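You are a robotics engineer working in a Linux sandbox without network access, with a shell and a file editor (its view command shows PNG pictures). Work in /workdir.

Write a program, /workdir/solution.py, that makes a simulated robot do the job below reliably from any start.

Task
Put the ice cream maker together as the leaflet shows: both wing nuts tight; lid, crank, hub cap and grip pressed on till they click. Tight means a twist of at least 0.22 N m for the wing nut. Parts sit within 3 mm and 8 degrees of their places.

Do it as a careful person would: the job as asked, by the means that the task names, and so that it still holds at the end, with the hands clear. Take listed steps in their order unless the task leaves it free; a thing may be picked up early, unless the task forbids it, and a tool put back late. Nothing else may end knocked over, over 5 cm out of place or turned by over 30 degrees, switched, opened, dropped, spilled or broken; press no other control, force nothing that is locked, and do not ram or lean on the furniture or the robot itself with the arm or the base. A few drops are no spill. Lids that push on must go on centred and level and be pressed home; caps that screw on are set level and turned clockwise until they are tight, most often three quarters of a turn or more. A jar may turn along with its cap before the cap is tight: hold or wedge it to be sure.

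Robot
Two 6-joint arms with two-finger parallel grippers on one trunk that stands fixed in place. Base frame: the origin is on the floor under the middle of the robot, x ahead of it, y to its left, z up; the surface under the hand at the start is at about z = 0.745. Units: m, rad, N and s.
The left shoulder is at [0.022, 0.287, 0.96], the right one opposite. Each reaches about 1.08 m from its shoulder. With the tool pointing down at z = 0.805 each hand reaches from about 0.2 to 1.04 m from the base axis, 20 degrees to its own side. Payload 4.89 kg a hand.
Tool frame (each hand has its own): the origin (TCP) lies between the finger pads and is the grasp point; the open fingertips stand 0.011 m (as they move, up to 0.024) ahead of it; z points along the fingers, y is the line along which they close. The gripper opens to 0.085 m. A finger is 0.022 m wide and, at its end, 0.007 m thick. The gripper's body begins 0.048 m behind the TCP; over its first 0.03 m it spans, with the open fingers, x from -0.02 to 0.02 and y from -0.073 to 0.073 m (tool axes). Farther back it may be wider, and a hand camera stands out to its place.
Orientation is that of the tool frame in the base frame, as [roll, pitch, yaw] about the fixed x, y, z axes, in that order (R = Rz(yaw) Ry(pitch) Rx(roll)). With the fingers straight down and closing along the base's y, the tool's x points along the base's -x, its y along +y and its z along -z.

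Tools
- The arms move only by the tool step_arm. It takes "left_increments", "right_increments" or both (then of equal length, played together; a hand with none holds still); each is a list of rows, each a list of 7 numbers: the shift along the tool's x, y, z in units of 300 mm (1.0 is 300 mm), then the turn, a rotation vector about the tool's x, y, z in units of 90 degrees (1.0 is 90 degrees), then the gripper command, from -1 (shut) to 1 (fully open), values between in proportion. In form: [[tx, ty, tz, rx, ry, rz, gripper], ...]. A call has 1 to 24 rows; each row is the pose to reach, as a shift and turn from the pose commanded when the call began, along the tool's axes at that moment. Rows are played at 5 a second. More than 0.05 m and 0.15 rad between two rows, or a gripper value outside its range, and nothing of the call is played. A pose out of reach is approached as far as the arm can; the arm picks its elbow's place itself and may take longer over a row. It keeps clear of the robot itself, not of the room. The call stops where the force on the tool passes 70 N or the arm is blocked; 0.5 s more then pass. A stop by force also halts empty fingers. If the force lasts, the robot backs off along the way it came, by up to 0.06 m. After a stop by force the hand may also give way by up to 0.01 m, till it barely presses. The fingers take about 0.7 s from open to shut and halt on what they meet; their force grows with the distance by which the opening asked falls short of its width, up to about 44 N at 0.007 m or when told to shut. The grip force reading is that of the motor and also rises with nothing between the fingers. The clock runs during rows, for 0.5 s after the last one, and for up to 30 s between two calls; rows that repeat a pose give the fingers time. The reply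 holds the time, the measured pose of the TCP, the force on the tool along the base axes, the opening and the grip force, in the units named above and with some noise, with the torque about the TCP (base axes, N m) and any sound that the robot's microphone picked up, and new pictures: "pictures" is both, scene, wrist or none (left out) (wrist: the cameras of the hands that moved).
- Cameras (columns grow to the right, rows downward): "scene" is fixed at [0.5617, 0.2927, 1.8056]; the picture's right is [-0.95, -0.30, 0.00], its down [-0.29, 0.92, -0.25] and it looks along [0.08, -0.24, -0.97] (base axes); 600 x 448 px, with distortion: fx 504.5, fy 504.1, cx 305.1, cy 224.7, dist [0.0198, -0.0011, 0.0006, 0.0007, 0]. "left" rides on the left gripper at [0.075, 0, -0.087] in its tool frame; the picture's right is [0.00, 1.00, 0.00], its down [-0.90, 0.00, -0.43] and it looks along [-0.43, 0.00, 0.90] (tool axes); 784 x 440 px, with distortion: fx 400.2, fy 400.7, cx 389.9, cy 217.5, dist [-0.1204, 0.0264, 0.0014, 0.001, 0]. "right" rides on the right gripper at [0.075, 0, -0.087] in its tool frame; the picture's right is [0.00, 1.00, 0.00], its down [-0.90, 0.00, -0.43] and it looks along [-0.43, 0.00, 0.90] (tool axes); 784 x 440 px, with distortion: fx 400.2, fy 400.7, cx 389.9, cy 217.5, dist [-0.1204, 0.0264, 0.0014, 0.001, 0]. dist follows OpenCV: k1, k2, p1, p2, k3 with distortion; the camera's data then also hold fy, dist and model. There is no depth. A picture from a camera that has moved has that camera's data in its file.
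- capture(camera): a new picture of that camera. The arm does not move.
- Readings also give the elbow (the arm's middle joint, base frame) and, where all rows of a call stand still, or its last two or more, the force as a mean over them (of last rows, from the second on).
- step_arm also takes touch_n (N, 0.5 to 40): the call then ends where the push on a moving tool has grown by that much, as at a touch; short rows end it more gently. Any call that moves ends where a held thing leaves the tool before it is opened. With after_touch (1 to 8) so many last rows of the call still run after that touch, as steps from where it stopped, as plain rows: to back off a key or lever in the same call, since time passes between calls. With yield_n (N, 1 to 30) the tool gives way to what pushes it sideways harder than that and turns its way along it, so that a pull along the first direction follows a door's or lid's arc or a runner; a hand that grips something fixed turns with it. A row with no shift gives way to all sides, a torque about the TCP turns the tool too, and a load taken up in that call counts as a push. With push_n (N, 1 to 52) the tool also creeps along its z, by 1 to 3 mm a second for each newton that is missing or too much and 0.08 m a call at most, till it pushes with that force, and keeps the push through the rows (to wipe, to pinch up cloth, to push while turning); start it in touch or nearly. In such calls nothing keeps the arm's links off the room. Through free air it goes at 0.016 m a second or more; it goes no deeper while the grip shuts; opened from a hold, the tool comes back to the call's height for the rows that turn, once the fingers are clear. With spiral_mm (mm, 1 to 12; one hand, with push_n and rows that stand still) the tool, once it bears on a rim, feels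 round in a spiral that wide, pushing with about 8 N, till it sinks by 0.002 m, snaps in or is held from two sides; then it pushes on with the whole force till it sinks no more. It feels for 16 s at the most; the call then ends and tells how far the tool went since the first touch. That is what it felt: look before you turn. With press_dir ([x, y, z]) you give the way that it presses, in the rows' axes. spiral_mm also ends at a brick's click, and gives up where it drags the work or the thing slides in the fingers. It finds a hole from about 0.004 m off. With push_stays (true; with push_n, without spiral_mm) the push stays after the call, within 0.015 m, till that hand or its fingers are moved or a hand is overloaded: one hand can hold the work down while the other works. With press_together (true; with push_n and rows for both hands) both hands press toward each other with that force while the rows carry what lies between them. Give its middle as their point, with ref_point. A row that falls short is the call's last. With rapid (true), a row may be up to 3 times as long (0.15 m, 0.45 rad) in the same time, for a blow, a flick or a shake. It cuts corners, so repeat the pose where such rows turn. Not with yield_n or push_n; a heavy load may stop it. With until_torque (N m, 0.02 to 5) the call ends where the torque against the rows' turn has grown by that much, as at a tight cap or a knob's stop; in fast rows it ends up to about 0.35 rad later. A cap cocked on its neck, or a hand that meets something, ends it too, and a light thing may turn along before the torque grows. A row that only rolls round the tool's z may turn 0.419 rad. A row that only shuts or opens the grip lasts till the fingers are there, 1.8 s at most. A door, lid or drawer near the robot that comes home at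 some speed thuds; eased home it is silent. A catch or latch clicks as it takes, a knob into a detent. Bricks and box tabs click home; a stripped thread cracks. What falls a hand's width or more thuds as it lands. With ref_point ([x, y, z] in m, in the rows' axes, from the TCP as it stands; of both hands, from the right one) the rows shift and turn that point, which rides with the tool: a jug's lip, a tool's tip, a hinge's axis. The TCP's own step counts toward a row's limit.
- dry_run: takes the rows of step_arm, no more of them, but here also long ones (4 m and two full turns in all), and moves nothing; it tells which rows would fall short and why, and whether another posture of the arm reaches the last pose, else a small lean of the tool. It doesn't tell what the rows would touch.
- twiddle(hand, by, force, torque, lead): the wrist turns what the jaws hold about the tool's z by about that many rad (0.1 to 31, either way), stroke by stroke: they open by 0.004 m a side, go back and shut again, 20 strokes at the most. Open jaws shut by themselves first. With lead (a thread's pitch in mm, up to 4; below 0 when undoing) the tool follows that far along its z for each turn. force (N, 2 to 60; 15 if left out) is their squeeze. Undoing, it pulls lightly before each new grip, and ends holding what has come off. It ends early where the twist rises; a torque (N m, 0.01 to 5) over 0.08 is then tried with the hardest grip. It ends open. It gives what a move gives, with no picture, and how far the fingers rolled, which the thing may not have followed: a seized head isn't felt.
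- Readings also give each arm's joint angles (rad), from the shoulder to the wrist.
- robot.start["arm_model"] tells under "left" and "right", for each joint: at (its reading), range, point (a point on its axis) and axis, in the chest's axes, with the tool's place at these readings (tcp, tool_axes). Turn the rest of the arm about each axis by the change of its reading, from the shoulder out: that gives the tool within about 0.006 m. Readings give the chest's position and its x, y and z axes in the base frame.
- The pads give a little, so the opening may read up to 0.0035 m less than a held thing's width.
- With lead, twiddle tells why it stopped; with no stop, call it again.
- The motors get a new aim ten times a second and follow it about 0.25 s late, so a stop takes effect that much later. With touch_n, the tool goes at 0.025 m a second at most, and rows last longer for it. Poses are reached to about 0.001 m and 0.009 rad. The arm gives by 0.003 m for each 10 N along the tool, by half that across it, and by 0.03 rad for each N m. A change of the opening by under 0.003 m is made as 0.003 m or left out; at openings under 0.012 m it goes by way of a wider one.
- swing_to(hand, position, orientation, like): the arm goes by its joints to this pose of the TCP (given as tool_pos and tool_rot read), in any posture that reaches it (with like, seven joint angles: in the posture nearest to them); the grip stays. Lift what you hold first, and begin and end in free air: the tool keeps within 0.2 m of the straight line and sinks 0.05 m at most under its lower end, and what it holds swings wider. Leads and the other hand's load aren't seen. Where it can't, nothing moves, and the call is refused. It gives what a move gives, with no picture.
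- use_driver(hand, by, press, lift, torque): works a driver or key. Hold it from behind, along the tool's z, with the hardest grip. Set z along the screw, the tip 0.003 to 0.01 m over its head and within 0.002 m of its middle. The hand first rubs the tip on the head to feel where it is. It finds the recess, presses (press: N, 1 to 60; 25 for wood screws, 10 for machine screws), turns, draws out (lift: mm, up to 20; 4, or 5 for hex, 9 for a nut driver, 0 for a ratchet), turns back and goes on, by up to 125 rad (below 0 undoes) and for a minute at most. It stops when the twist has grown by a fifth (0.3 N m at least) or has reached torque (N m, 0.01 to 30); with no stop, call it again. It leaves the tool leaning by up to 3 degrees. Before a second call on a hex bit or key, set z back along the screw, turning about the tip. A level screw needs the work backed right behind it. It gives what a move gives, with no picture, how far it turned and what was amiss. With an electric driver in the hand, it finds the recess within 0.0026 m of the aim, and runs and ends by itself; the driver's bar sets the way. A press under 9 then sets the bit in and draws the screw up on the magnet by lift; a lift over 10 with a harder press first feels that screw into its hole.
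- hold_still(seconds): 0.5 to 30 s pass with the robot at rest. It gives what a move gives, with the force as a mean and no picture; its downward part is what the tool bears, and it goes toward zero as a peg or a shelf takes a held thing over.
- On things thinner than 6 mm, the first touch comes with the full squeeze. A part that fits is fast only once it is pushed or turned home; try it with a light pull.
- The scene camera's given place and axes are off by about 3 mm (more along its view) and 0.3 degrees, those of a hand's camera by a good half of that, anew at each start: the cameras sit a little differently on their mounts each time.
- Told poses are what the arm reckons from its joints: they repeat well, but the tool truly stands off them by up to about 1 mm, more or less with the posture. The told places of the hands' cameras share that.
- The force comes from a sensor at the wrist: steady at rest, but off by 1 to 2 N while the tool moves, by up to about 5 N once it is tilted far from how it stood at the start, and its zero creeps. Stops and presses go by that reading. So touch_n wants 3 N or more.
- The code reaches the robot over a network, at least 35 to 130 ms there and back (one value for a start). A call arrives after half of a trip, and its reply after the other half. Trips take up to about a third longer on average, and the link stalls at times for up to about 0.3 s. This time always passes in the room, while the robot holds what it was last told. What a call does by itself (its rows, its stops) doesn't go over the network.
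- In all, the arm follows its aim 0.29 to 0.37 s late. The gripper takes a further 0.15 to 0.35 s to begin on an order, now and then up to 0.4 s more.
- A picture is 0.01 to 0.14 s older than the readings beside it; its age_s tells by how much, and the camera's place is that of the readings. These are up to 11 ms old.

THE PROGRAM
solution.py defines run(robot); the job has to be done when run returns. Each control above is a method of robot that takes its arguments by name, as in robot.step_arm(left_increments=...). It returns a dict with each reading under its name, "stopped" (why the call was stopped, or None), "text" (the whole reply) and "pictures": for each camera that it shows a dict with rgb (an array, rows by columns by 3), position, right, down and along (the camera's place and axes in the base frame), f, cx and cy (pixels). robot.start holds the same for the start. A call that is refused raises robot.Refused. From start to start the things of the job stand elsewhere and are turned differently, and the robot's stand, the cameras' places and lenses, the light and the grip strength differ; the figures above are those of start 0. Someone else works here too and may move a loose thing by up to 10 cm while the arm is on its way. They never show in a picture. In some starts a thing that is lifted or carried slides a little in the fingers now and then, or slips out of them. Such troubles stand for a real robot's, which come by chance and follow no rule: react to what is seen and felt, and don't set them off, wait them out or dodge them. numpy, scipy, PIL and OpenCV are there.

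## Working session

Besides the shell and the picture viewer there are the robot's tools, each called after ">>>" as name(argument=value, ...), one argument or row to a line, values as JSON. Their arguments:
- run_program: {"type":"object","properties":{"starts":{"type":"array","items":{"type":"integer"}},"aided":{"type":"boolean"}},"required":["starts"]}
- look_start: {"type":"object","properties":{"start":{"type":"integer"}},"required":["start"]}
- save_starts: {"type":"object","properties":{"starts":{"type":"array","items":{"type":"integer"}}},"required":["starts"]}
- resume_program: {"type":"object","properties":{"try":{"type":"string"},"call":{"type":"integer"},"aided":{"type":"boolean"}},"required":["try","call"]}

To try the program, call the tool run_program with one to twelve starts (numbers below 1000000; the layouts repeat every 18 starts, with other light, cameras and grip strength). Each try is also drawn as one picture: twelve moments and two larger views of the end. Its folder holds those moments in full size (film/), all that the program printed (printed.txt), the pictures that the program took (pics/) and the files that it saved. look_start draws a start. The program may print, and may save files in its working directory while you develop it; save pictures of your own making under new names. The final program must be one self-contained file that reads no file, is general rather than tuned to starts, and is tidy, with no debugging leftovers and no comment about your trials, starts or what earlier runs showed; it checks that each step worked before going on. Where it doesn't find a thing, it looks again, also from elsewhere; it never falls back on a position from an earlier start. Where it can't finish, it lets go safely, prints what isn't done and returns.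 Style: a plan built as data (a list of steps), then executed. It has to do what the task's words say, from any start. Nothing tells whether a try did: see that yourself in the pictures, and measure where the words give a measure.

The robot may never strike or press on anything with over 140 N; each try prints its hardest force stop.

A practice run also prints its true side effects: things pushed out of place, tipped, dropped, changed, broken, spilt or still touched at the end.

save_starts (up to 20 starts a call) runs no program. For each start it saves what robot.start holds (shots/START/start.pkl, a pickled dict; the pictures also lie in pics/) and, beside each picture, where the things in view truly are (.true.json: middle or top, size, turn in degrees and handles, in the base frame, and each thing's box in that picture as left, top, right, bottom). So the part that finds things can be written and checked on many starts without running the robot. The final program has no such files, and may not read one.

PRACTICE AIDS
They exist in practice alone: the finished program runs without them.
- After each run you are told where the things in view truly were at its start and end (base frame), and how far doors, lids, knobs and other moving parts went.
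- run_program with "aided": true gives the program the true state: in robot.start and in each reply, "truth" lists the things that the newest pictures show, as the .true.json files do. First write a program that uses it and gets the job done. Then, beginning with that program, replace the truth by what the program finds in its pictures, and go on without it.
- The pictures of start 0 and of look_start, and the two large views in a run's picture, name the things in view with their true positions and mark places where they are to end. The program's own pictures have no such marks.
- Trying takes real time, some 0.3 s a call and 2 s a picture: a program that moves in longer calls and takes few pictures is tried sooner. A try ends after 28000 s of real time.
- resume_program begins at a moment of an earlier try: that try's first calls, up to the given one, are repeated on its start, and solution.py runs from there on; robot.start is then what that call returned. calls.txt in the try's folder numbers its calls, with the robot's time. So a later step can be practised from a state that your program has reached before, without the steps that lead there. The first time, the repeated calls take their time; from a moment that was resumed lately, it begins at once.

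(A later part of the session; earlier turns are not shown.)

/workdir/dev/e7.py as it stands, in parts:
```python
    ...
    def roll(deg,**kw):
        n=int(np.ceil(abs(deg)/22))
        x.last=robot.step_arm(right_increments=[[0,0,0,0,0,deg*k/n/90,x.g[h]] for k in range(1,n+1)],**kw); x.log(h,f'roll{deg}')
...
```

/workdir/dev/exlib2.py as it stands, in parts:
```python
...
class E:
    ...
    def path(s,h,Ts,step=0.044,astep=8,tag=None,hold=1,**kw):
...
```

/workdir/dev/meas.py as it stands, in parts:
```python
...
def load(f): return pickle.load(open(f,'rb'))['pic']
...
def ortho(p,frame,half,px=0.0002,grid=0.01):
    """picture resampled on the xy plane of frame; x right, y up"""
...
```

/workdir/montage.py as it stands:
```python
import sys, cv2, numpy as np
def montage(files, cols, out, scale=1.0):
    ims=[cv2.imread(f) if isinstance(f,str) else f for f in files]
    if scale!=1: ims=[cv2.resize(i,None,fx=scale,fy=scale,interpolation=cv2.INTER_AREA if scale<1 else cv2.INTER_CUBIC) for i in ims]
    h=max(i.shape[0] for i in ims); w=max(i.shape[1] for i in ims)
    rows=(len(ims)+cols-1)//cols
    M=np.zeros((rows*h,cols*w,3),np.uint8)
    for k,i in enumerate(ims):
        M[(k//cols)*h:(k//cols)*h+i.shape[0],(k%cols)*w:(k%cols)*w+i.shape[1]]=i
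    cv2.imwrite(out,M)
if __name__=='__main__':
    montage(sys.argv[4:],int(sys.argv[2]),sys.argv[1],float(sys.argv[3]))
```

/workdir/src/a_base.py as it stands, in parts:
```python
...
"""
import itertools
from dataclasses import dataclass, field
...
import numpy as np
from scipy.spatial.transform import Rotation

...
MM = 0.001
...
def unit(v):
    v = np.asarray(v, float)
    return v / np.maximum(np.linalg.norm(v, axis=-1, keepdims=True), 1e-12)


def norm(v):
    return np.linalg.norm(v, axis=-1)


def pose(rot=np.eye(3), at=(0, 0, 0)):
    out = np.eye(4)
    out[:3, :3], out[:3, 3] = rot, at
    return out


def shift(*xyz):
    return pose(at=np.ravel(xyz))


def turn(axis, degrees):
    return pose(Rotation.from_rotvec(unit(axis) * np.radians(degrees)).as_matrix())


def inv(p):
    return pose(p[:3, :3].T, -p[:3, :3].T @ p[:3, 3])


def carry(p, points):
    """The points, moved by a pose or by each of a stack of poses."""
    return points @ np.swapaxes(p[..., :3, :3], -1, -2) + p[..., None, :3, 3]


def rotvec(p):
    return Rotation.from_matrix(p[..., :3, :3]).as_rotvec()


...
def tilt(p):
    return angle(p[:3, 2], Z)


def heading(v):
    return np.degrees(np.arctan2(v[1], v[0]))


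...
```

View /workdir/v/a.png

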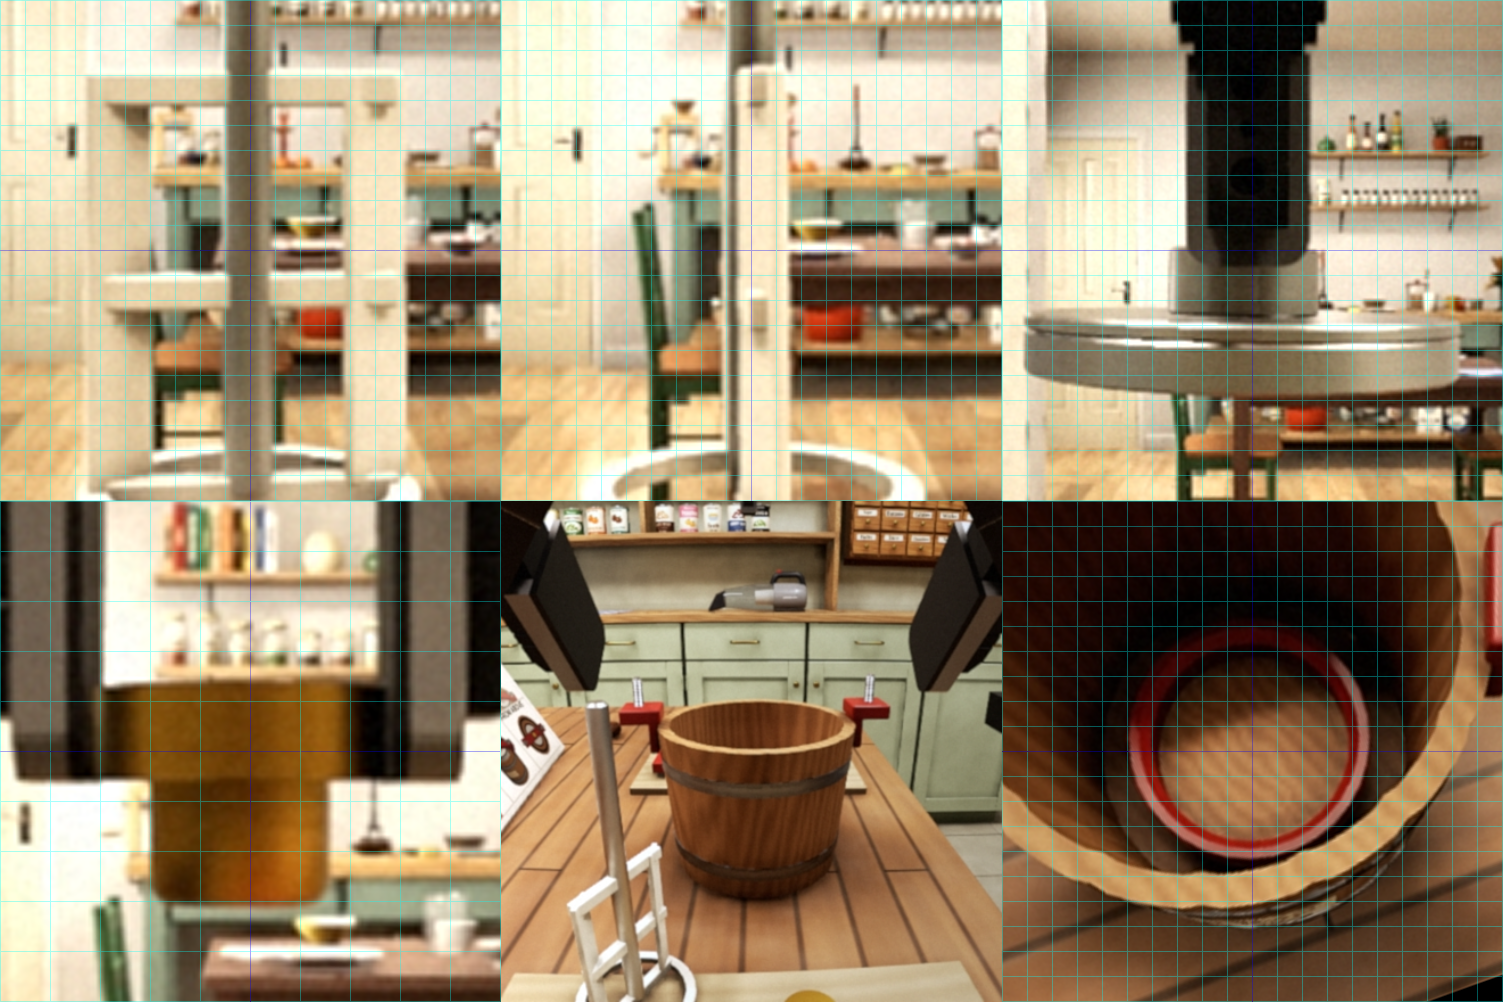

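```bash
cd /workdir; sed -i 's/^import itertools$/import copy\nimport functools\nimport itertools/' src/a_base.py
cat > src/b_shapes.py <<'E'


# ---------------------------------------------------------------- shapes

class Solid:
    """An outline in mm, spun about z or, if depth is given, drawn along z.

    Further outlines are holes. step is the spacing of the points on it.
    """

    def __init__(self, *outlines, depth=None, at=np.eye(4), step=1.5):
        self.loops = []
        for k, outline in enumerate(outlines):
            loop = np.array(outline, float) * MM
            area = cv2.contourArea(np.float32(loop / MM), oriented=True)
            self.loops.append(loop if (area > 0) == (k == 0) else loop[::-1])
        self.depth = None if depth is None else np.array(depth) * MM
        self.at, self.back, self.step = at, inv(at), step * MM
        loops = self.loops if depth else [self.loops[0], self.loops[0] * (-1, 1)]
        self.cell = max(0.15 * MM, np.ptp(loops[0], axis=0).max() / 600)
        self.corner = np.vstack(loops).min(0) - 20 * MM
        size = (np.ptp(np.vstack(loops), axis=0) + 40 * MM) / self.cell
        full = np.zeros(size.astype(int)[::-1], np.uint8)
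        for k, loop in enumerate(loops):
            corners = np.int32(np.round((loop - self.corner) / self.cell * 16))
            cv2.fillPoly(full, [corners], int(k == 0 or not depth), shift=4)
        self.table = self.cell * (cv2.distanceTransform(1 - full, cv2.DIST_L2, 5)
                                  - cv2.distanceTransform(full, cv2.DIST_L2, 5) + full)

    def flat_distance(self, flat):
        cells = (flat - self.corner) / self.cell
        near = np.clip(cells, 0, np.array(self.table.shape[::-1]) - 1)
        index = (near + 0.5).astype(int)
        return self.table[index[:, 1], index[:, 0]] + norm(cells - near) * self.cell

    def distance(self, points):
        p = carry(self.back, points)
        if self.depth is None:
            return self.flat_distance(np.c_[np.hypot(p[:, 0], p[:, 1]), p[:, 2]])
        a = self.flat_distance(p[:, :2])
        b = np.maximum(self.depth[0] - p[:, 2], p[:, 2] - self.depth[1])
        return np.where((a > 0) & (b > 0), np.hypot(a, b), np.maximum(a, b))

    def sweep(self, flat, stations, vector=False):
        """Points or vectors of the outline, taken to these angles or depths."""
        if self.depth is None:
            return np.c_[flat[0] * np.cos(stations), flat[0] * np.sin(stations), flat[1] + 0 * stations]
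        return np.c_[np.tile(flat, (len(stations), 1)), stations * (not vector)]

    def stations(self, flat, least=1):
        """Even stations along the sweep, and the length between two."""
        low, high = (0, 2 * np.pi) if self.depth is None else self.depth
        length = (high - low) * (flat[0] if self.depth is None else 1)
        count = max(least, int(np.ceil(length / self.step)))
        return low + (high - low) * (np.arange(count) + 0.5) / count, length / count

    def sides(self):
        """Each side of the outline: start, run, normal, the normal before it, points on it."""
        for loop in self.loops:
            runs = np.roll(loop, -1, 0) - loop
            normals = unit(runs[:, ::-1] * (1, -1))
            for start, run, normal, before in zip(loop, runs, normals, np.roll(normals, 1, 0)):
                count = int(np.ceil(norm(run) / self.step))
                yield start, run / count, normal, before, start + run * (np.arange(count)[:, None] + 0.5) / count

    def edges(self):
        """Pieces of edge: place, run, the normals at both sides, whether sharp, whether convex."""
        pieces = []

        def add(place, run, one, other, sharp, convex):
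            pieces.append(np.stack(np.broadcast_arrays(place, run, one, other, [sharp, convex, 0]), 1))

        for start, run, normal, before, points in self.sides():
            if self.depth is not None or start[0] > 0:
                where, length = self.stations(start, 1 if self.depth is not None else 16)
                way = Z if self.depth is not None else self.sweep((1, 0), where + np.pi / 2)
                add(self.sweep(start, where), way * length, self.sweep(before, where, True),
                    self.sweep(normal, where, True), normal @ before < 0.75, before @ run > 0)
            for point in points:
                if self.depth is not None:
                    add(self.sweep(point, self.depth), np.r_[run, 0], np.r_[normal, 0], [-Z, Z], True, True)
                elif point[0] > 0 and normal[0] > 0.1:
                    where = np.linspace(0, 2 * np.pi, 36, endpoint=False)
                    add(self.sweep(point, where), self.sweep(run, where), self.sweep(normal, where - np.pi / 36),
                        self.sweep(normal, where + np.pi / 36), False, True)
        out = np.concatenate(pieces)
        out[:, :4] = out[:, :4] @ self.at[:3, :3].T
        out[:, 0] += self.at[:3, 3]
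        return out

    def skin(self):
        """Points all over the surface."""
        out = []
        for start, _, _, _, points in self.sides():
            for point in [start, *points]:
                where = self.stations(point)[0]
                out.append(self.sweep(point, where if self.depth is None else np.r_[where[1:-1], self.depth]))
        if self.depth is not None:
            low, high = self.loops[0].min(0), self.loops[0].max(0)
            grid = np.mgrid[low[0]:high[0]:2 * self.step, low[1]:high[1]:2 * self.step].reshape(2, -1).T
            out += [self.sweep(point, self.depth) for point in grid[self.flat_distance(grid) < -self.step]]
        return carry(self.at, np.vstack(out))


class Shape:
    """Several solids as one thing."""

    def __init__(self, *solids):
        self.solids = solids
        self.skin = np.vstack([solid.skin() for solid in solids])
        self.low, self.high = self.skin.min(0), self.skin.max(0)
        self.middle = (self.low + self.high) / 2
        self.radius = norm(self.skin - self.middle).max()

    @functools.cached_property
    def edges(self):
        out = []
        for solid in self.solids:
            edges = solid.edges()
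            for other in self.solids:
                if other is not solid:
                    edges = edges[other.distance(edges[:, 0]) > 0.3 * MM]
            out.append(edges)
        return np.concatenate(out)

    @functools.cached_property
    def hull(self):
        return self.skin[ConvexHull(self.skin).vertices]

    def distance(self, points, far=0.05):
        """Signed distance of points in the shape's frame; beyond far it is only a lower bound."""
        out = norm(np.maximum(np.maximum(self.low - points, points - self.high), 0))
        near = out <= far
        if near.any():
            out[near] = np.min([solid.distance(points[near]) for solid in self.solids], 0)
        return out


def circle(radius, x=0, count=24):
    around = np.linspace(0, 2 * np.pi, count, endpoint=False)
    return np.c_[x + radius * np.cos(around), radius * np.sin(around)]


def oblong(x, y):
    return [(x[0], y[0]), (x[1], y[0]), (x[1], y[1]), (x[0], y[1])]


def box(x, y, z, **more):
    return Solid(oblong(x, y), depth=z, **more)


def rod(radius, z, x=0, y=0, **more):
    return Solid(oblong((0, radius), z), at=shift(x * MM, y * MM, 0), **more)


HALF_TURNS = [np.eye(4), turn(Z, 180)]
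UPRIGHT = turn(X, 90)  # stands an outline up in the x-z plane
STUD_X, PIN_X = 94, 67

TUB = Shape(
    Solid([(0, 0), (70, 0), (80, 120), (71, 120), (62, 16), (0, 16)], step=5),
    Solid([(39, 16), (47, 16), (47, 26), (42, 26)], step=5),
    *[box((75, 108), (-16, 16), (130, 140), at=half, step=2) for half in HALF_TURNS],
    *[box((76, 83), (-14, 14), (95, 130), at=half, step=4) for half in HALF_TURNS],
    *[rod(4, (140, 163), x) for x in (-STUD_X, STUD_X)])
CAN = Shape(Solid([(0, 0), (38, 0), (38, 105), (36, 105), (36, 4), (0, 4)], step=3))
DASHER = Shape(
    rod(5, (2, 172), step=2),
    Solid(oblong((28, 34), (0, 5)), step=3),
    *[box((-29, 29), (-2, 2), (z, z + 6), step=3) for z in (2, 40, 80)],
    *[box((-6, 6), (-1.5, 1.5), (5, 86), at=half @ shift(26 * MM, 0, 0) @ turn(Z, 35), step=3) for half in HALF_TURNS])
LID = Shape(Solid([(39, 0), (42, 0), (42, 11), (14, 11), (14, 24), (5.75, 24), (5.75, 8), (39, 8)], step=2))
BRIDGE = Shape(Solid(oblong((-108, 108), (-17, 17)), circle(9.5), circle(4.8, -STUD_X, 16), circle(4.8, STUD_X, 16),
                     depth=(0, 12), step=3))
BUSHING = Shape(Solid([(5.5, 0), (7.8, 0), (9, 1.5), (9, 12), (15, 12), (15, 21), (5.5, 21)]))
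NUT = Shape(
    Solid([(4.5, 0), (9, 0), (8.5, 11), (4.5, 11)]),
    *[Solid([(6, 1), (14, 3.5), (21.5, 13), (19.5, 18.5), (16, 20), (11, 18.5), (6, 11)], depth=(-2, 2),
            at=half @ UPRIGHT) for half in HALF_TURNS])
CRANK = Shape(
    Solid(oblong((5.5, 13), (0, 22))),
    Solid([(9, -9), (PIN_X, -7), (PIN_X, 7), (9, 9)], depth=(14, 22), step=2),
    rod(10, (14, 22), PIN_X),
    rod(4, (22, 46), PIN_X))
CAP = Shape(Solid([(5.5, 0), (11, 0), (11, 10), (10, 13), (7.5, 16), (4, 17.6), (0, 18), (0, 10), (5.5, 10)]))
GRIP = Shape(Solid([(4.5, 0), (9, 0), (12.5, 28), (13.5, 40), (10.5, 47), (5, 49.6), (0, 50), (0, 26), (4.5, 26)]))
PLATE = box((-135, 135), (-140, 140), (0, 10), step=8)
PEG_BOARD = Shape(PLATE, rod(4.5, (10, 23), 60, -55))
RAIL_BOARD = Shape(
    PLATE, rod(4.5, (10, 28), -80, -80), rod(3.5, (10, 28), 75, -80),
    *[box((x - 5, x + 5), (75, 125), (10, 18), step=3) for x in (-50, 50)])
LEAFLET = Shape(box((-210, 210), (0, 297), (-3, 0), at=turn(X, 64), step=10))


def fingertip(width):
    """How far the fingertips stand ahead of the TCP at this opening."""
    return np.sqrt(0.0575 ** 2 - (width / 2 - 0.0057) ** 2) - 0.033


CAMERA = pose(np.array([Y, unit([-0.9022, 0, -0.4315]), unit([-0.4315, 0, 0.9022])]).T, (0.075, 0, -0.087))
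PAD = [(-11, -37.5), (11, -37.5), (11, -4), (9.8, -1.2), (7, 0), (-7, 0), (-9.8, -1.2), (-11, -4)]
FINGER = Shape(
    Solid(PAD, depth=(-6.5, 0), at=UPRIGHT, step=3),
    box((-8, 8), (6.5, 12.5), (-42, -6.5), step=4))
SIDEWAYS = turn(Z, 90) @ UPRIGHT  # stands an outline up in the y-z plane
PALM = Shape(
    Solid([(-20, -48), (20, -48), (40, -75), (40, -105), (-40, -105), (-40, -75)], depth=(-20, 20), at=SIDEWAYS, step=8),
    rod(38, (-200, -90), step=14),
    box((-56, -36), (-15, 15), (-120, -83), step=10))
HOUSING = Shape(box((-15, 15), (-15, 50), (-26, 2), at=CAMERA, step=8))


@functools.lru_cache(maxsize=None)
def knuckle(width_mm):
    inner, tip = width_mm / 2, fingertip(width_mm * MM) / MM
    outline = [(inner, tip - 38), (inner + 13, tip - 34), (inner + 30, tip - 42), (max(inner + 30, 67), -72),
               (40, -100), (10, -70)]
    return Shape(Solid(outline, depth=(-18, 18), at=SIDEWAYS, step=7))


def fingers(width):
    return [(FINGER, half @ shift(0, width / 2, fingertip(width))) for half in HALF_TURNS]


def gripper(width):
    """The shapes of the gripper at this opening, with their poses in the tool frame."""
    links = knuckle(int(round(width / MM / 4)) * 4)
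    return fingers(width) + [(links, half) for half in HALF_TURNS] + [(PALM, np.eye(4))]


def distance_to(bodies, points, far=0.05):
    """Distance of points from the nearest of these posed shapes."""
    flat = points.reshape(-1, 3)
    out = np.full(len(flat), np.inf)
    low, high = flat.min(0), flat.max(0)
    for shape, at in bodies:
        middle = carry(at, shape.middle[None])[0]
        apart = norm(middle - np.clip(middle, low, high)) - shape.radius
        out = np.minimum(out, apart if apart > far else shape.distance(carry(inv(at), flat), far))
    return out.reshape(points.shape[:-1])
E
sed -i 's/^from scipy.spatial.transform import Rotation$/from scipy.spatial import ConvexHull\nfrom scipy.spatial.transform import Rotation/' src/a_base.py
cat > src/c_vision.py <<'E'


# ---------------------------------------------------------------- vision

class View:
    """A picture, where it was taken from, and what rode in front of the camera."""

    def __init__(self, picture, eye, riders=()):
        self.rgb, self.eye, self.riders = picture["rgb"], eye, list(riders)
        self.focal = np.array([picture["f"], picture.get("fy", picture["f"])])
        self.centre = np.array([picture["cx"], picture["cy"]])
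        self.dist = picture.get("dist", np.zeros(5))
        self.size = np.array(self.rgb.shape[1::-1])
        smooth = cv2.GaussianBlur(np.float32(self.rgb), (0, 0), 0.7)
        level = cv2.GaussianBlur(smooth, (0, 0), 5) + 25
        self.slopes = [cv2.Scharr(smooth, -1, dx, 1 - dx) / (32 * level) for dx in (1, 0)]

    def moved(self, by):
        out = copy.copy(self)
        out.eye, out.riders = by @ self.eye, [(shape, by @ at) for shape, at in self.riders]
        return out

    def project(self, points):
        p = (points - self.eye[:3, 3]) @ self.eye[:3, :3]
        x, y = np.clip(np.moveaxis(p[..., :2] / np.maximum(p[..., 2:], 1e-3), -1, 0), -2, 2)
        k1, k2, p1, p2, k3 = self.dist
        r = x * x + y * y
        k = 1 + r * (k1 + r * (k2 + r * k3))
        return np.stack([x * k + 2 * p1 * x * y + p2 * (r + 2 * x * x),
                         y * k + 2 * p2 * x * y + p1 * (r + 2 * y * y)], -1) * self.focal + self.centre

    def frames(self, pixels, border=3):
        return ((pixels > border) & (pixels < self.size - 1 - border)).all(-1)

    def sees(self, points, bodies=()):
        """Which of the points lie in the picture with nothing before them."""
        seen = self.frames(self.project(points))
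        if seen.any():
            seen[seen] = unhidden(points[seen], self.eye[:3, 3], self.riders + list(bodies))
        return seen


def unhidden(points, eye, bodies, depth=-0.2 * MM):
    """Whether the lines from the points to the eye keep out of the bodies."""
    free = np.ones(len(points), bool)
    for shape, at in bodies:
        start = carry(inv(at), points)
        line = carry(inv(at), eye[None]) - start
        line[line == 0] = 1e-9
        ends = np.sort([(shape.low - start) / line, (shape.high - start) / line], 0)
        enter, leave = np.maximum(ends[0].max(1), 0), np.minimum(ends[1].min(1), 1)
        ask = free & (enter < leave)
        if ask.any():
            count = int(np.clip(((leave - enter) * norm(line))[ask].max() / (1.5 * MM), 4, 60))
            shares = enter[ask, None] + (leave - enter)[ask, None] * (np.arange(count) + 0.5) / count
            probes = start[ask, None] + shares[..., None] * line[ask, None]
            free[ask] = shape.distance(probes.reshape(-1, 3)).reshape(shares.shape).min(1) > depth
    return free


class Contour:
    """Points on the edges that a posed shape should show in a view."""

    def __init__(self, shape, at, view, bodies=None, most=260):
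        edges = shape.edges
        eye = carry(inv(at), view.eye[None, :3, 3])
        rays = unit(eye - edges[:, 0])
        facing = np.einsum("nij,nj->ni", edges[:, 2:4], rays) > 0
        rim = (facing[:, 0] != facing[:, 1]) & (edges[:, 4, 1] > 0)
        keep = rim | (facing.all(1) & (edges[:, 4, 0] > 0))
        edges, rays, rim = edges[keep], rays[keep], rim[keep]
        across = np.cross(rays, edges[:, 1])
        summed = np.cumsum(norm(across))
        count = min(most, len(edges))
        picks = np.searchsorted(summed, (np.arange(count) + 0.5) * summed[-1] / count)
        edges, across, rim = edges[picks], unit(across[picks]), rim[picks]
        outward = unit(edges[:, 2] + edges[:, 3])
        across *= np.where(np.sum(across * outward, 1) < 0, -1, 1)[:, None]
        probes = edges[:, 0] + 0.4 * MM * outward
        seen = unhidden(probes, eye[0], [(shape, np.eye(4))])
        self.whole = seen.sum()
        if bodies is not None:
            seen[seen] = view.sees(carry(at, probes[seen]), bodies)
        self.points, self.across = carry(at, edges[seen, 0]), across[seen] @ at[:3, :3].T
        self.rim = rim[seen]
        self.pixels = view.project(self.points)
        along = unit(view.project(self.points + 1e-4 * np.cross(self.across, unit(self.points - view.eye[:3, 3])))
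                     - self.pixels)
        self.normals = along[:, ::-1] * (1, -1)
        self.scale = np.sum((view.project(self.points + 1e-4 * self.across) - self.pixels) * self.normals, 1) / 1e-4
        self.normals *= np.sign(self.scale)[:, None]
        self.scale = np.abs(self.scale)
        self.weight = self.scale * summed[-1] / count * np.where(self.rim, 1, 0.6)

    def find_edges(self, view, reach):
        """Where edges cross each point's normal within reach (pixels), and how clear they are."""
        steps = np.arange(-np.ceil(reach) - 1, np.ceil(reach) + 2)
        where = np.float32(self.pixels[:, None] + steps[:, None] * self.normals[:, None])
        gx, gy = (cv2.remap(slope, where, None, cv2.INTER_LINEAR) for slope in view.slopes)
        nx, ny = self.normals.T[:, :, None, None]
        slope, astray = norm(gx * nx + gy * ny), norm(gx * ny - gy * nx)[:, 1:-1]
        before, here, after = slope[:, :-2], slope[:, 1:-1], slope[:, 2:]
        peak = (here > before) & (here >= after)
        offsets = steps[1:-1] + peak * (after - before) / np.where(peak, 2 * (2 * here - before - after), 1)
        return offsets, peak * clearness(here, astray)


def clearness(slope, astray):
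    """How surely a slope across an edge, with another along it, is that edge."""
    square = slope ** 2 + 1e-9
    return square / (square + FAINT ** 2) * (square / (square + astray ** 2)) ** 4


FAINT = 0.045  # relative change of colour per pixel that makes half an edge


@dataclass
class Fit:
    pose: np.ndarray
    shares: list  # for each view, the share of the expected edges that it shows
    seen: list  # for each view, the share of the shape that is in sight
    evidence: float

    @property
    def share(self):
        return np.average(self.shares, weights=np.add(self.seen, 1e-6))


def judge(shape, at, views, bodies=(), blur=0.9):
    shares, seen, evidence = [], [], 0
    for view in views:
        contour = Contour(shape, at, view, bodies)
        seen.append(len(contour.points) / max(contour.whole, 1))
        if len(contour.points) < 5:
            shares.append(0.0)
            continue
        offsets, clear = contour.find_edges(view, 3)
        hits = (clear * np.exp(-0.5 * (offsets / blur) ** 2)).max(1)
        shares.append(np.average(hits, weights=contour.weight))
        evidence += contour.weight @ (hits - 0.2)
    return Fit(at, shares, seen, evidence)


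def refine(shape, start, views, bodies=(), give=(20, 20, 20, 30, 30, 30), axes=None, blurs=(4, 2.5, 1.5, 1, 0.8)):
    """Move a posed shape till its edges lie on those in the pictures.

    give is how far it may be off: mm along and degrees about the given axes.
    """
    axes = shift(carry(start, shape.middle[None])) if axes is None else axes
    give = np.r_[np.array(give[:3]) * MM, np.radians(give[3:])]
    at = start
    for blur in blurs:
        rows, offsets, clear, weight = [], [], [], []
        for view in views:
            contour = Contour(shape, at, view, bodies)
            if len(contour.points) >= 5:
                across, arms = contour.across @ axes[:3, :3], carry(inv(axes), contour.points)
                rows.append(np.c_[across, np.cross(arms, across)] * contour.scale[:, None])
                found = contour.find_edges(view, 2.5 * blur + 1)
                offsets.append(found[0])
                clear.append(found[1])
                weight.append(contour.weight)
        if not rows:
            break
        rows, offsets, clear, weight = map(np.concatenate, (rows, offsets, clear, weight))
        so_far = inv(axes) @ at @ inv(start) @ axes
        so_far, step = np.r_[so_far[:3, 3], rotvec(so_far)], np.zeros(6)
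        for _ in range(5):
            likely = clear * np.exp(-0.5 * ((offsets - (rows @ step)[:, None]) / blur) ** 2)
            total = likely.sum(1) + 1e-9
            trust = weight * total / (total + 0.25) / (3 * blur ** 2)
            aims = (likely * offsets).sum(1) / total
            step = np.linalg.solve(rows.T @ (rows * trust[:, None]) + np.diag(give ** -2.0),
                                   rows.T @ (aims * trust) - so_far / give ** 2)
        at = axes @ pose(Rotation.from_rotvec(step[3:]).as_matrix(), step[:3]) @ inv(axes) @ at
    return judge(shape, at, views, bodies)
E
cat > dev/lib.py <<'E'
"""load the program's modules into one namespace, plus tools for looking at fits"""
import sys,pickle,glob,json,time,os
sys.path.insert(0,'/workdir')
for _f in sorted(glob.glob('/workdir/src/[a-z]_*.py')): exec(compile(open(_f).read(),_f,'exec'))
from montage import montage
np.set_printoptions(precision=4,suppress=True,linewidth=170)
def eye_of(p):
    U,_,V=np.linalg.svd(np.array([p['right'],p['down'],p['along']]).T); return pose(U@V,p['position'])
def view_of(p,w=0.085,hand=True):
    e=eye_of(p); T=e@inv(CAMERA)
    return View(p,e,[(s,T@a) for s,a in gripper(w)] if hand else [])
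def overlay(view,items,size=500,bodies=(),pad=1.25,centre=None,rad=None):
    s,a=items[0]; c=carry(a,s.middle[None]) if centre is None else np.array([centre]); px=view.project(c)[0]
    r=(s.radius if rad is None else rad)*pad*view.focal[0]/max(0.03,((c[0]-view.eye[:3,3])@view.eye[:3,2])); k=size/2/r
    M=np.array([[k,0,size/2-k*px[0]],[0,k,size/2-k*px[1]]])
    im=cv2.warpAffine(view.rgb[:,:,::-1].copy(),M,(size,size),flags=cv2.INTER_CUBIC)
    for (s,a),col in zip(items,[(0,255,0),(255,0,255),(255,255,0)]*5):
        C=Contour(s,a,view,bodies,most=400)
        for p,rim in zip(C.pixels,C.rim):
            q=M@np.r_[p,1]; cv2.circle(im,(int(q[0]*16),int(q[1]*16)),14,col if rim else (255,128,0),-1,cv2.LINE_AA,4)
    return im[::-1,::-1].copy()
SH={'ice cream maker tub':TUB,'cream can':CAN,'dasher':DASHER,'freezer bridge':BRIDGE,'shaft bushing':BUSHING,'cream can lid':LID,'wing nut':NUT,'freezer crank':CRANK,'hub cap':CAP,'crank grip':GRIP,'second ice cream maker parts board':RAIL_BOARD,'first ice cream maker parts board':PEG_BOARD}
def true_pose(t):
    s=SH[t['name']]; R=turn(Z,t['yaw'])
    if t['tilt']>60: R=R@turn(X,t['tilt'])
    return shift(t['centre'])@R@shift(-s.middle)
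def desc(s,a): return f"c={np.round(carry(a,s.middle[None])[0],4)} yaw={heading(a[:3,0]):.1f} tilt={tilt(a):.1f}"
E
cat > dev/t1.py <<'E'
from lib import *
t0=time.time()
ims=[]
for nm,key in [('tub1','tub'),('can2','can'),('dasher3','dasher'),('bridge4','bridge'),('bush5','bushing'),('lid6','lid'),('nut7','nut'),('nut8','nut'),('crank9','crank'),('cap10','cap'),('grip11','grip')]:
    ds=[pickle.load(open(f,'rb')) for f in sorted(glob.glob(f'/workdir/runs/005_start2/{nm}_*.pkl'))]
    vs=[view_of(d['pic']) for d in ds]
    ts=[t for t in ds[0]['truth'] if t['name'].endswith(key)]
    t=min(ts,key=lambda t:norm(vs[0].project(np.array(t['centre']))-vs[0].centre))
    s=SH[t['name']]; a=true_pose(t); t1=time.time()
    f=refine(s,a,vs,blurs=(8,6,4,2.5,1.5,1,.8,.8))
    print(nm,len(s.edges),len(s.skin),t['centre'],t['yaw'],t['tilt'],'|',desc(s,f.pose),np.round(f.shares,2),np.round(f.seen,2),round(time.time()-t1,2))
    ims+= [overlay(v,[(s,f.pose)],400) for v in vs[-2:]]
montage(ims[:12],4,'/workdir/v/a.png'); montage(ims[12:],4,'/workdir/v/b.png')
E
time python dev/t1.py
```

```text
tub1 3001 8768 [0.767, 0.004, 0.826] -111.0 0 | c=[0.7686 0.004  0.8308] yaw=-110.8 tilt=0.6 [0.48 0.41 0.48 0.36] [0.91 0.97 1.   1.  ] 0.42
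can2 1572 6799 [0.755, 0.349, 0.807] 38.0 0 | c=[0.7551 0.3476 0.8067] yaw=44.3 tilt=0.3 [0.7  0.66 0.64 0.76] [1. 1. 1. 1.] 0.09
dasher3 3732 3537 [0.815, 0.226, 0.841] 68.0 0 | c=[0.8151 0.2247 0.8408] yaw=68.7 tilt=0.3 [0.44 0.44 0.5  0.51] [1. 1. 1. 1.] 0.37
bridge4 688 1430 [0.845, -0.292, 0.769] -92.0 0 | c=[ 0.8471 -0.2922  0.7687] yaw=-92.0 tilt=0.6 [0.73 0.71] [0.96 1.  ] 0.05
bush5 859 1960 [0.694, 0.202, 0.765] -80.0 0 | c=[0.693  0.2008 0.7654] yaw=-70.9 tilt=4.9 [0.8  0.78] [1. 1.] 0.02
lid6 1104 5325 [0.626, 0.359, 0.766] -47.0 13 | c=[0.6271 0.3586 0.7654] yaw=-33.2 tilt=14.5 [0.67 0.58] [1. 1.] 0.03
nut7 504 1089 [0.73, -0.164, 0.765] 167.0 0 | c=[ 0.732  -0.1632  0.7645] yaw=166.5 tilt=2.5 [0.47 0.59] [1. 1.] 0.04
nut8 504 1089 [0.681, -0.185, 0.765] -104.0 0 | c=[ 0.6822 -0.1849  0.764 ] yaw=-104.0 tilt=1.0 [0.61 0.43] [1. 1.] 0.03
crank9 1549 3225 [0.594, -0.227, 0.762] -40.0 90 | c=[ 0.5959 -0.226   0.7599] yaw=-40.6 tilt=92.0 [0.63 0.42] [1. 1.] 0.06
cap10 809 1271 [0.691, -0.435, 0.758] -55.0 33 | c=[ 0.6851 -0.4325  0.7576] yaw=-55.2 tilt=6.0 [0.   0.81] [0. 1.] 0.02
grip11 1655 2640 [0.662, -0.312, 0.768] 79.0 86 | c=[ 0.6634 -0.3119  0.7685] yaw=83.1 tilt=86.0 [0.78 0.69] [1. 1.] 0.03
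real	0m2.535s
user	0m2.456s
sys	0m0.205s
```

View /workdir/v/a.png

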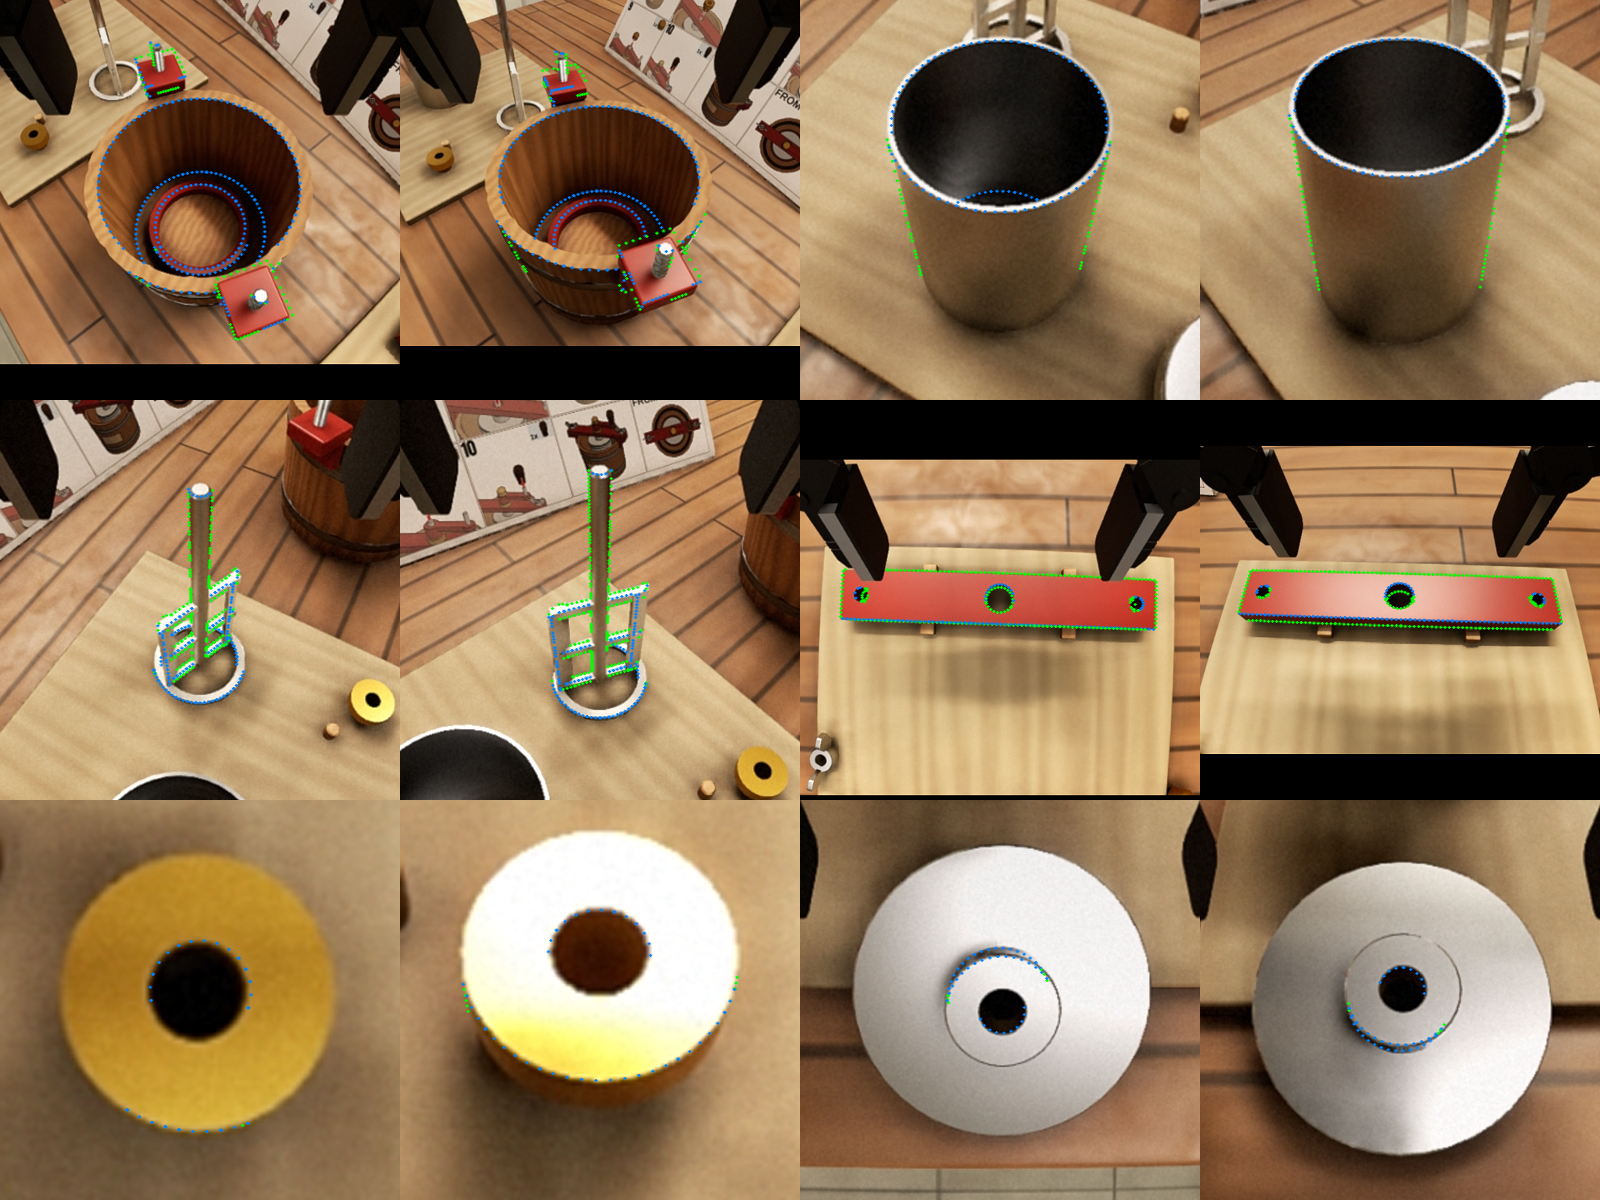

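View /workdir/v/b.png

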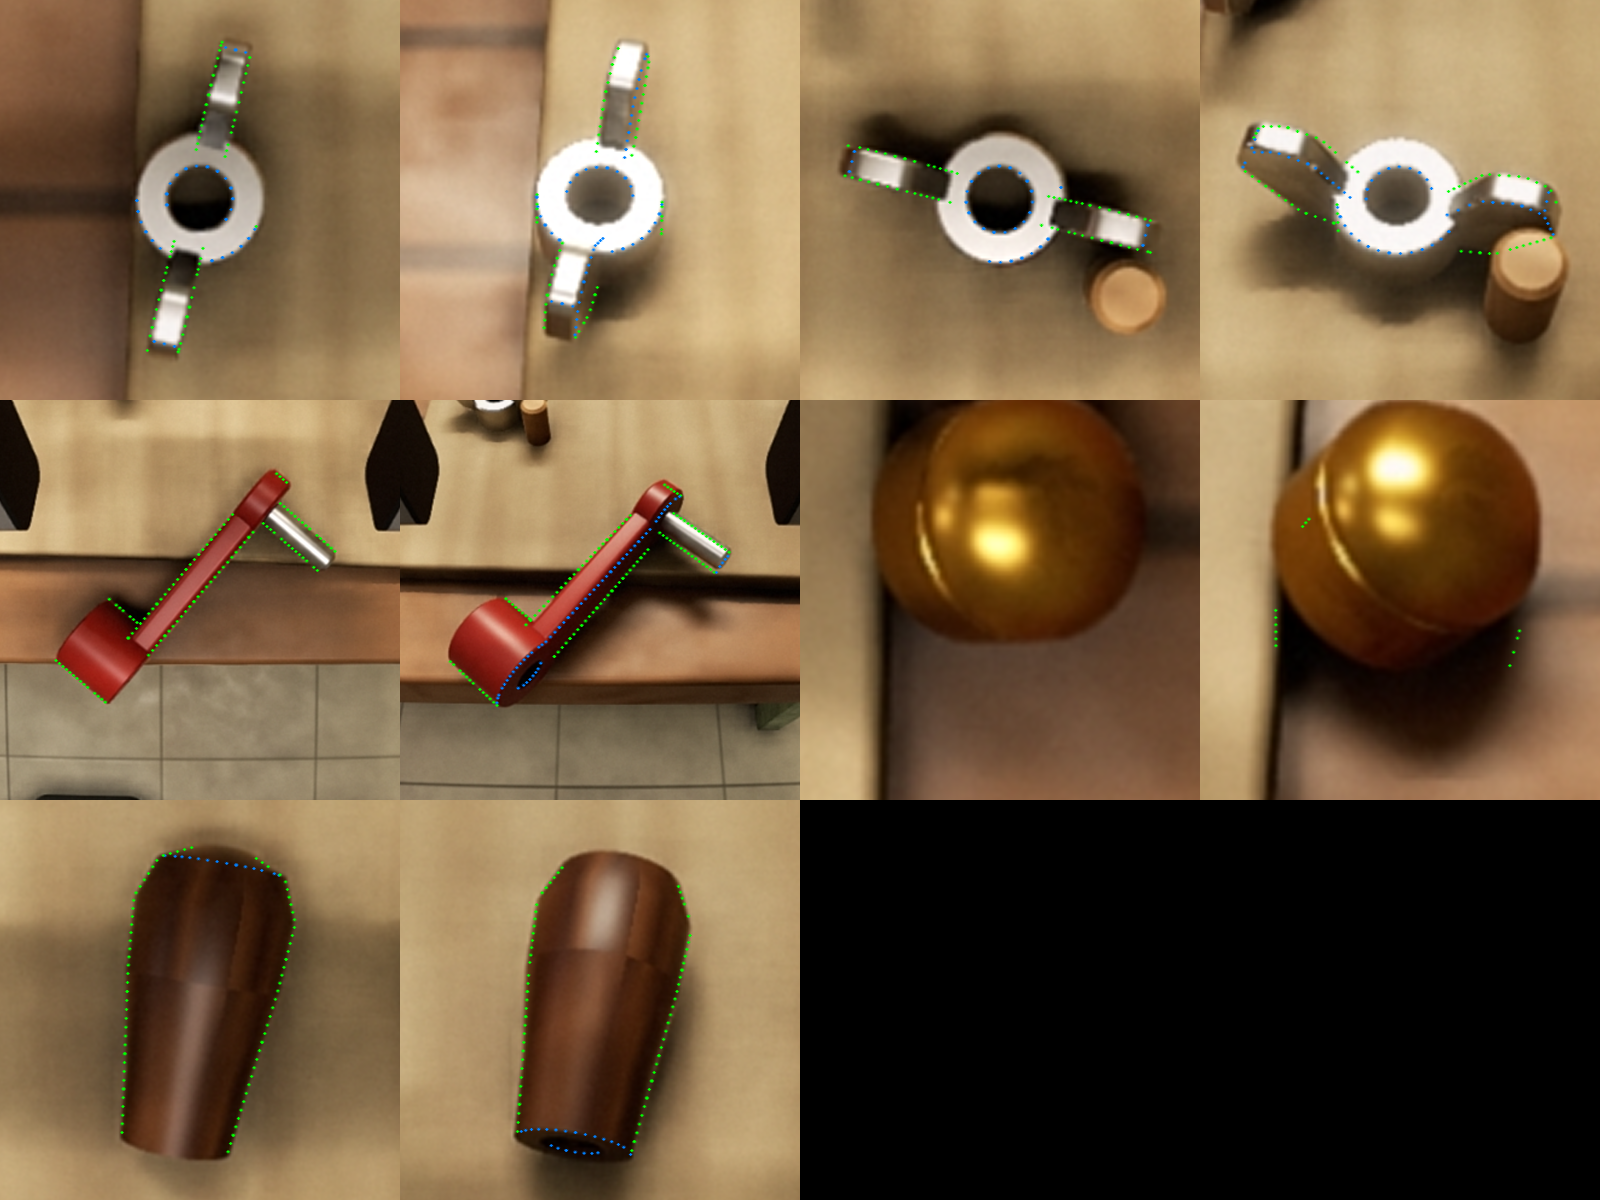

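```bash
cd /workdir; sed -i 's/normal @ before < 0.75, before @ run > 0)/normal @ before < 0.75, before @ run < 0)/' src/b_shapes.py
cat > dev/t2.py <<'E'
from lib import *
# measure single circles: (r,z) of each rim, by scanning
def scan(vs,a,rs,zs,x=0,bodies=()):
    th=np.linspace(0,2*np.pi,120,endpoint=False); out=np.zeros((len(zs),len(rs)))
    for v in vs:
        for i,z in enumerate(zs):
            P=np.stack([x+rs[:,None]*np.cos(th),rs[:,None]*np.sin(th),np.full((len(rs),len(th)),z)],-1)*MM
            px=v.project(carry(a,P)); t=unit(np.roll(px,1,1)-np.roll(px,-1,1)); n=t[...,::-1]*(1,-1)
            gx,gy=(cv2.remap(s,np.float32(px),None,cv2.INTER_LINEAR) for s in v.slopes)
            sl=norm(gx*n[...,:1]+gy*n[...,1:]); ast=norm(gx*n[...,1:]-gy*n[...,:1])
            out[i]+=(np.sqrt(sl)*clearness(sl,ast)).mean(1)
    from scipy.ndimage import maximum_filter
    pk=np.argwhere((out==maximum_filter(out,7)))
    pk=sorted(pk,key=lambda p:-out[tuple(p)])[:8]
    return [(round(float(rs[j]),1),round(float(zs[i]),1),round(float(out[i,j]/len(vs)),3)) for i,j in pk]
if __name__=='__main__':
    ds=[pickle.load(open(f,'rb')) for f in sorted(glob.glob(f'/workdir/runs/005_start2/tub1_*.pkl'))]
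    vs=[view_of(d['pic']) for d in ds]
    a=shift(0.7686,0.004,0.745)@turn(Z,-110.8)
    print(scan(vs,a,np.arange(65,85,.25),np.arange(110,135,.5)))
    print(scan(vs,a,np.arange(34,66,.25),np.arange(5,40,.5)))
    print(scan(vs,a,np.arange(60,82,.25),np.arange(-5,112,1)))
    for x in(-94,94): print(scan(vs,a,np.arange(2,6,.25),np.arange(155,170,.5),x))
    ims=[]
    from meas import ortho
    for d in ds[:2]+ds[2:4]:
        ims.append(ortho(d['pic'],a@shift(0.092,0,0.140),0.025,0.000125,0.005))
    for d in ds[:2]+ds[2:4]:
        ims.append(ortho(d['pic'],a@shift(-0.092,0,0.140),0.025,0.000125,0.005))
    montage(ims,4,'/workdir/v/a.png')
    p=pickle.load(open('/workdir/runs/007_start10/tub.pkl','rb'))['pic']
    cv2.imwrite('/workdir/v/b.png',ortho(p,shift(0.611,-0.081,0.745+0.08)@turn(Z,5)@turn(X,90),(0.12,0.09),0.00025,0.01))
E
python dev/t2.py
```

```text
[(70.8, 125.0, 0.607), (80.2, 124.5, 0.272), (78.8, 115.0, 0.226), (81.2, 133.5, 0.113), (84.8, 134.5, 0.094), (82.5, 129.5, 0.086), (75.5, 134.0, 0.079), (65.0, 112.0, 0.074)]
[(46.5, 31.5, 0.459), (38.8, 15.5, 0.411), (38.8, 26.5, 0.385), (41.0, 10.0, 0.357), (42.8, 31.5, 0.329), (43.8, 37.5, 0.318), (44.0, 6.0, 0.308), (45.2, 15.0, 0.305)]
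[(61.5, 16.0, 0.23), (80.8, 111.0, 0.187), (68.5, -3.0, 0.177), (62.0, -5.0, 0.154), (65.5, 22.0, 0.15), (66.8, 17.0, 0.14), (69.2, 15.0, 0.137), (68.0, 111.0, 0.111)]
[(2.2, 163.0, 0.176), (2.0, 159.5, 0.16), (2.2, 155.5, 0.156), (4.5, 167.5, 0.095)]
[(3.0, 163.0, 0.521)]
```

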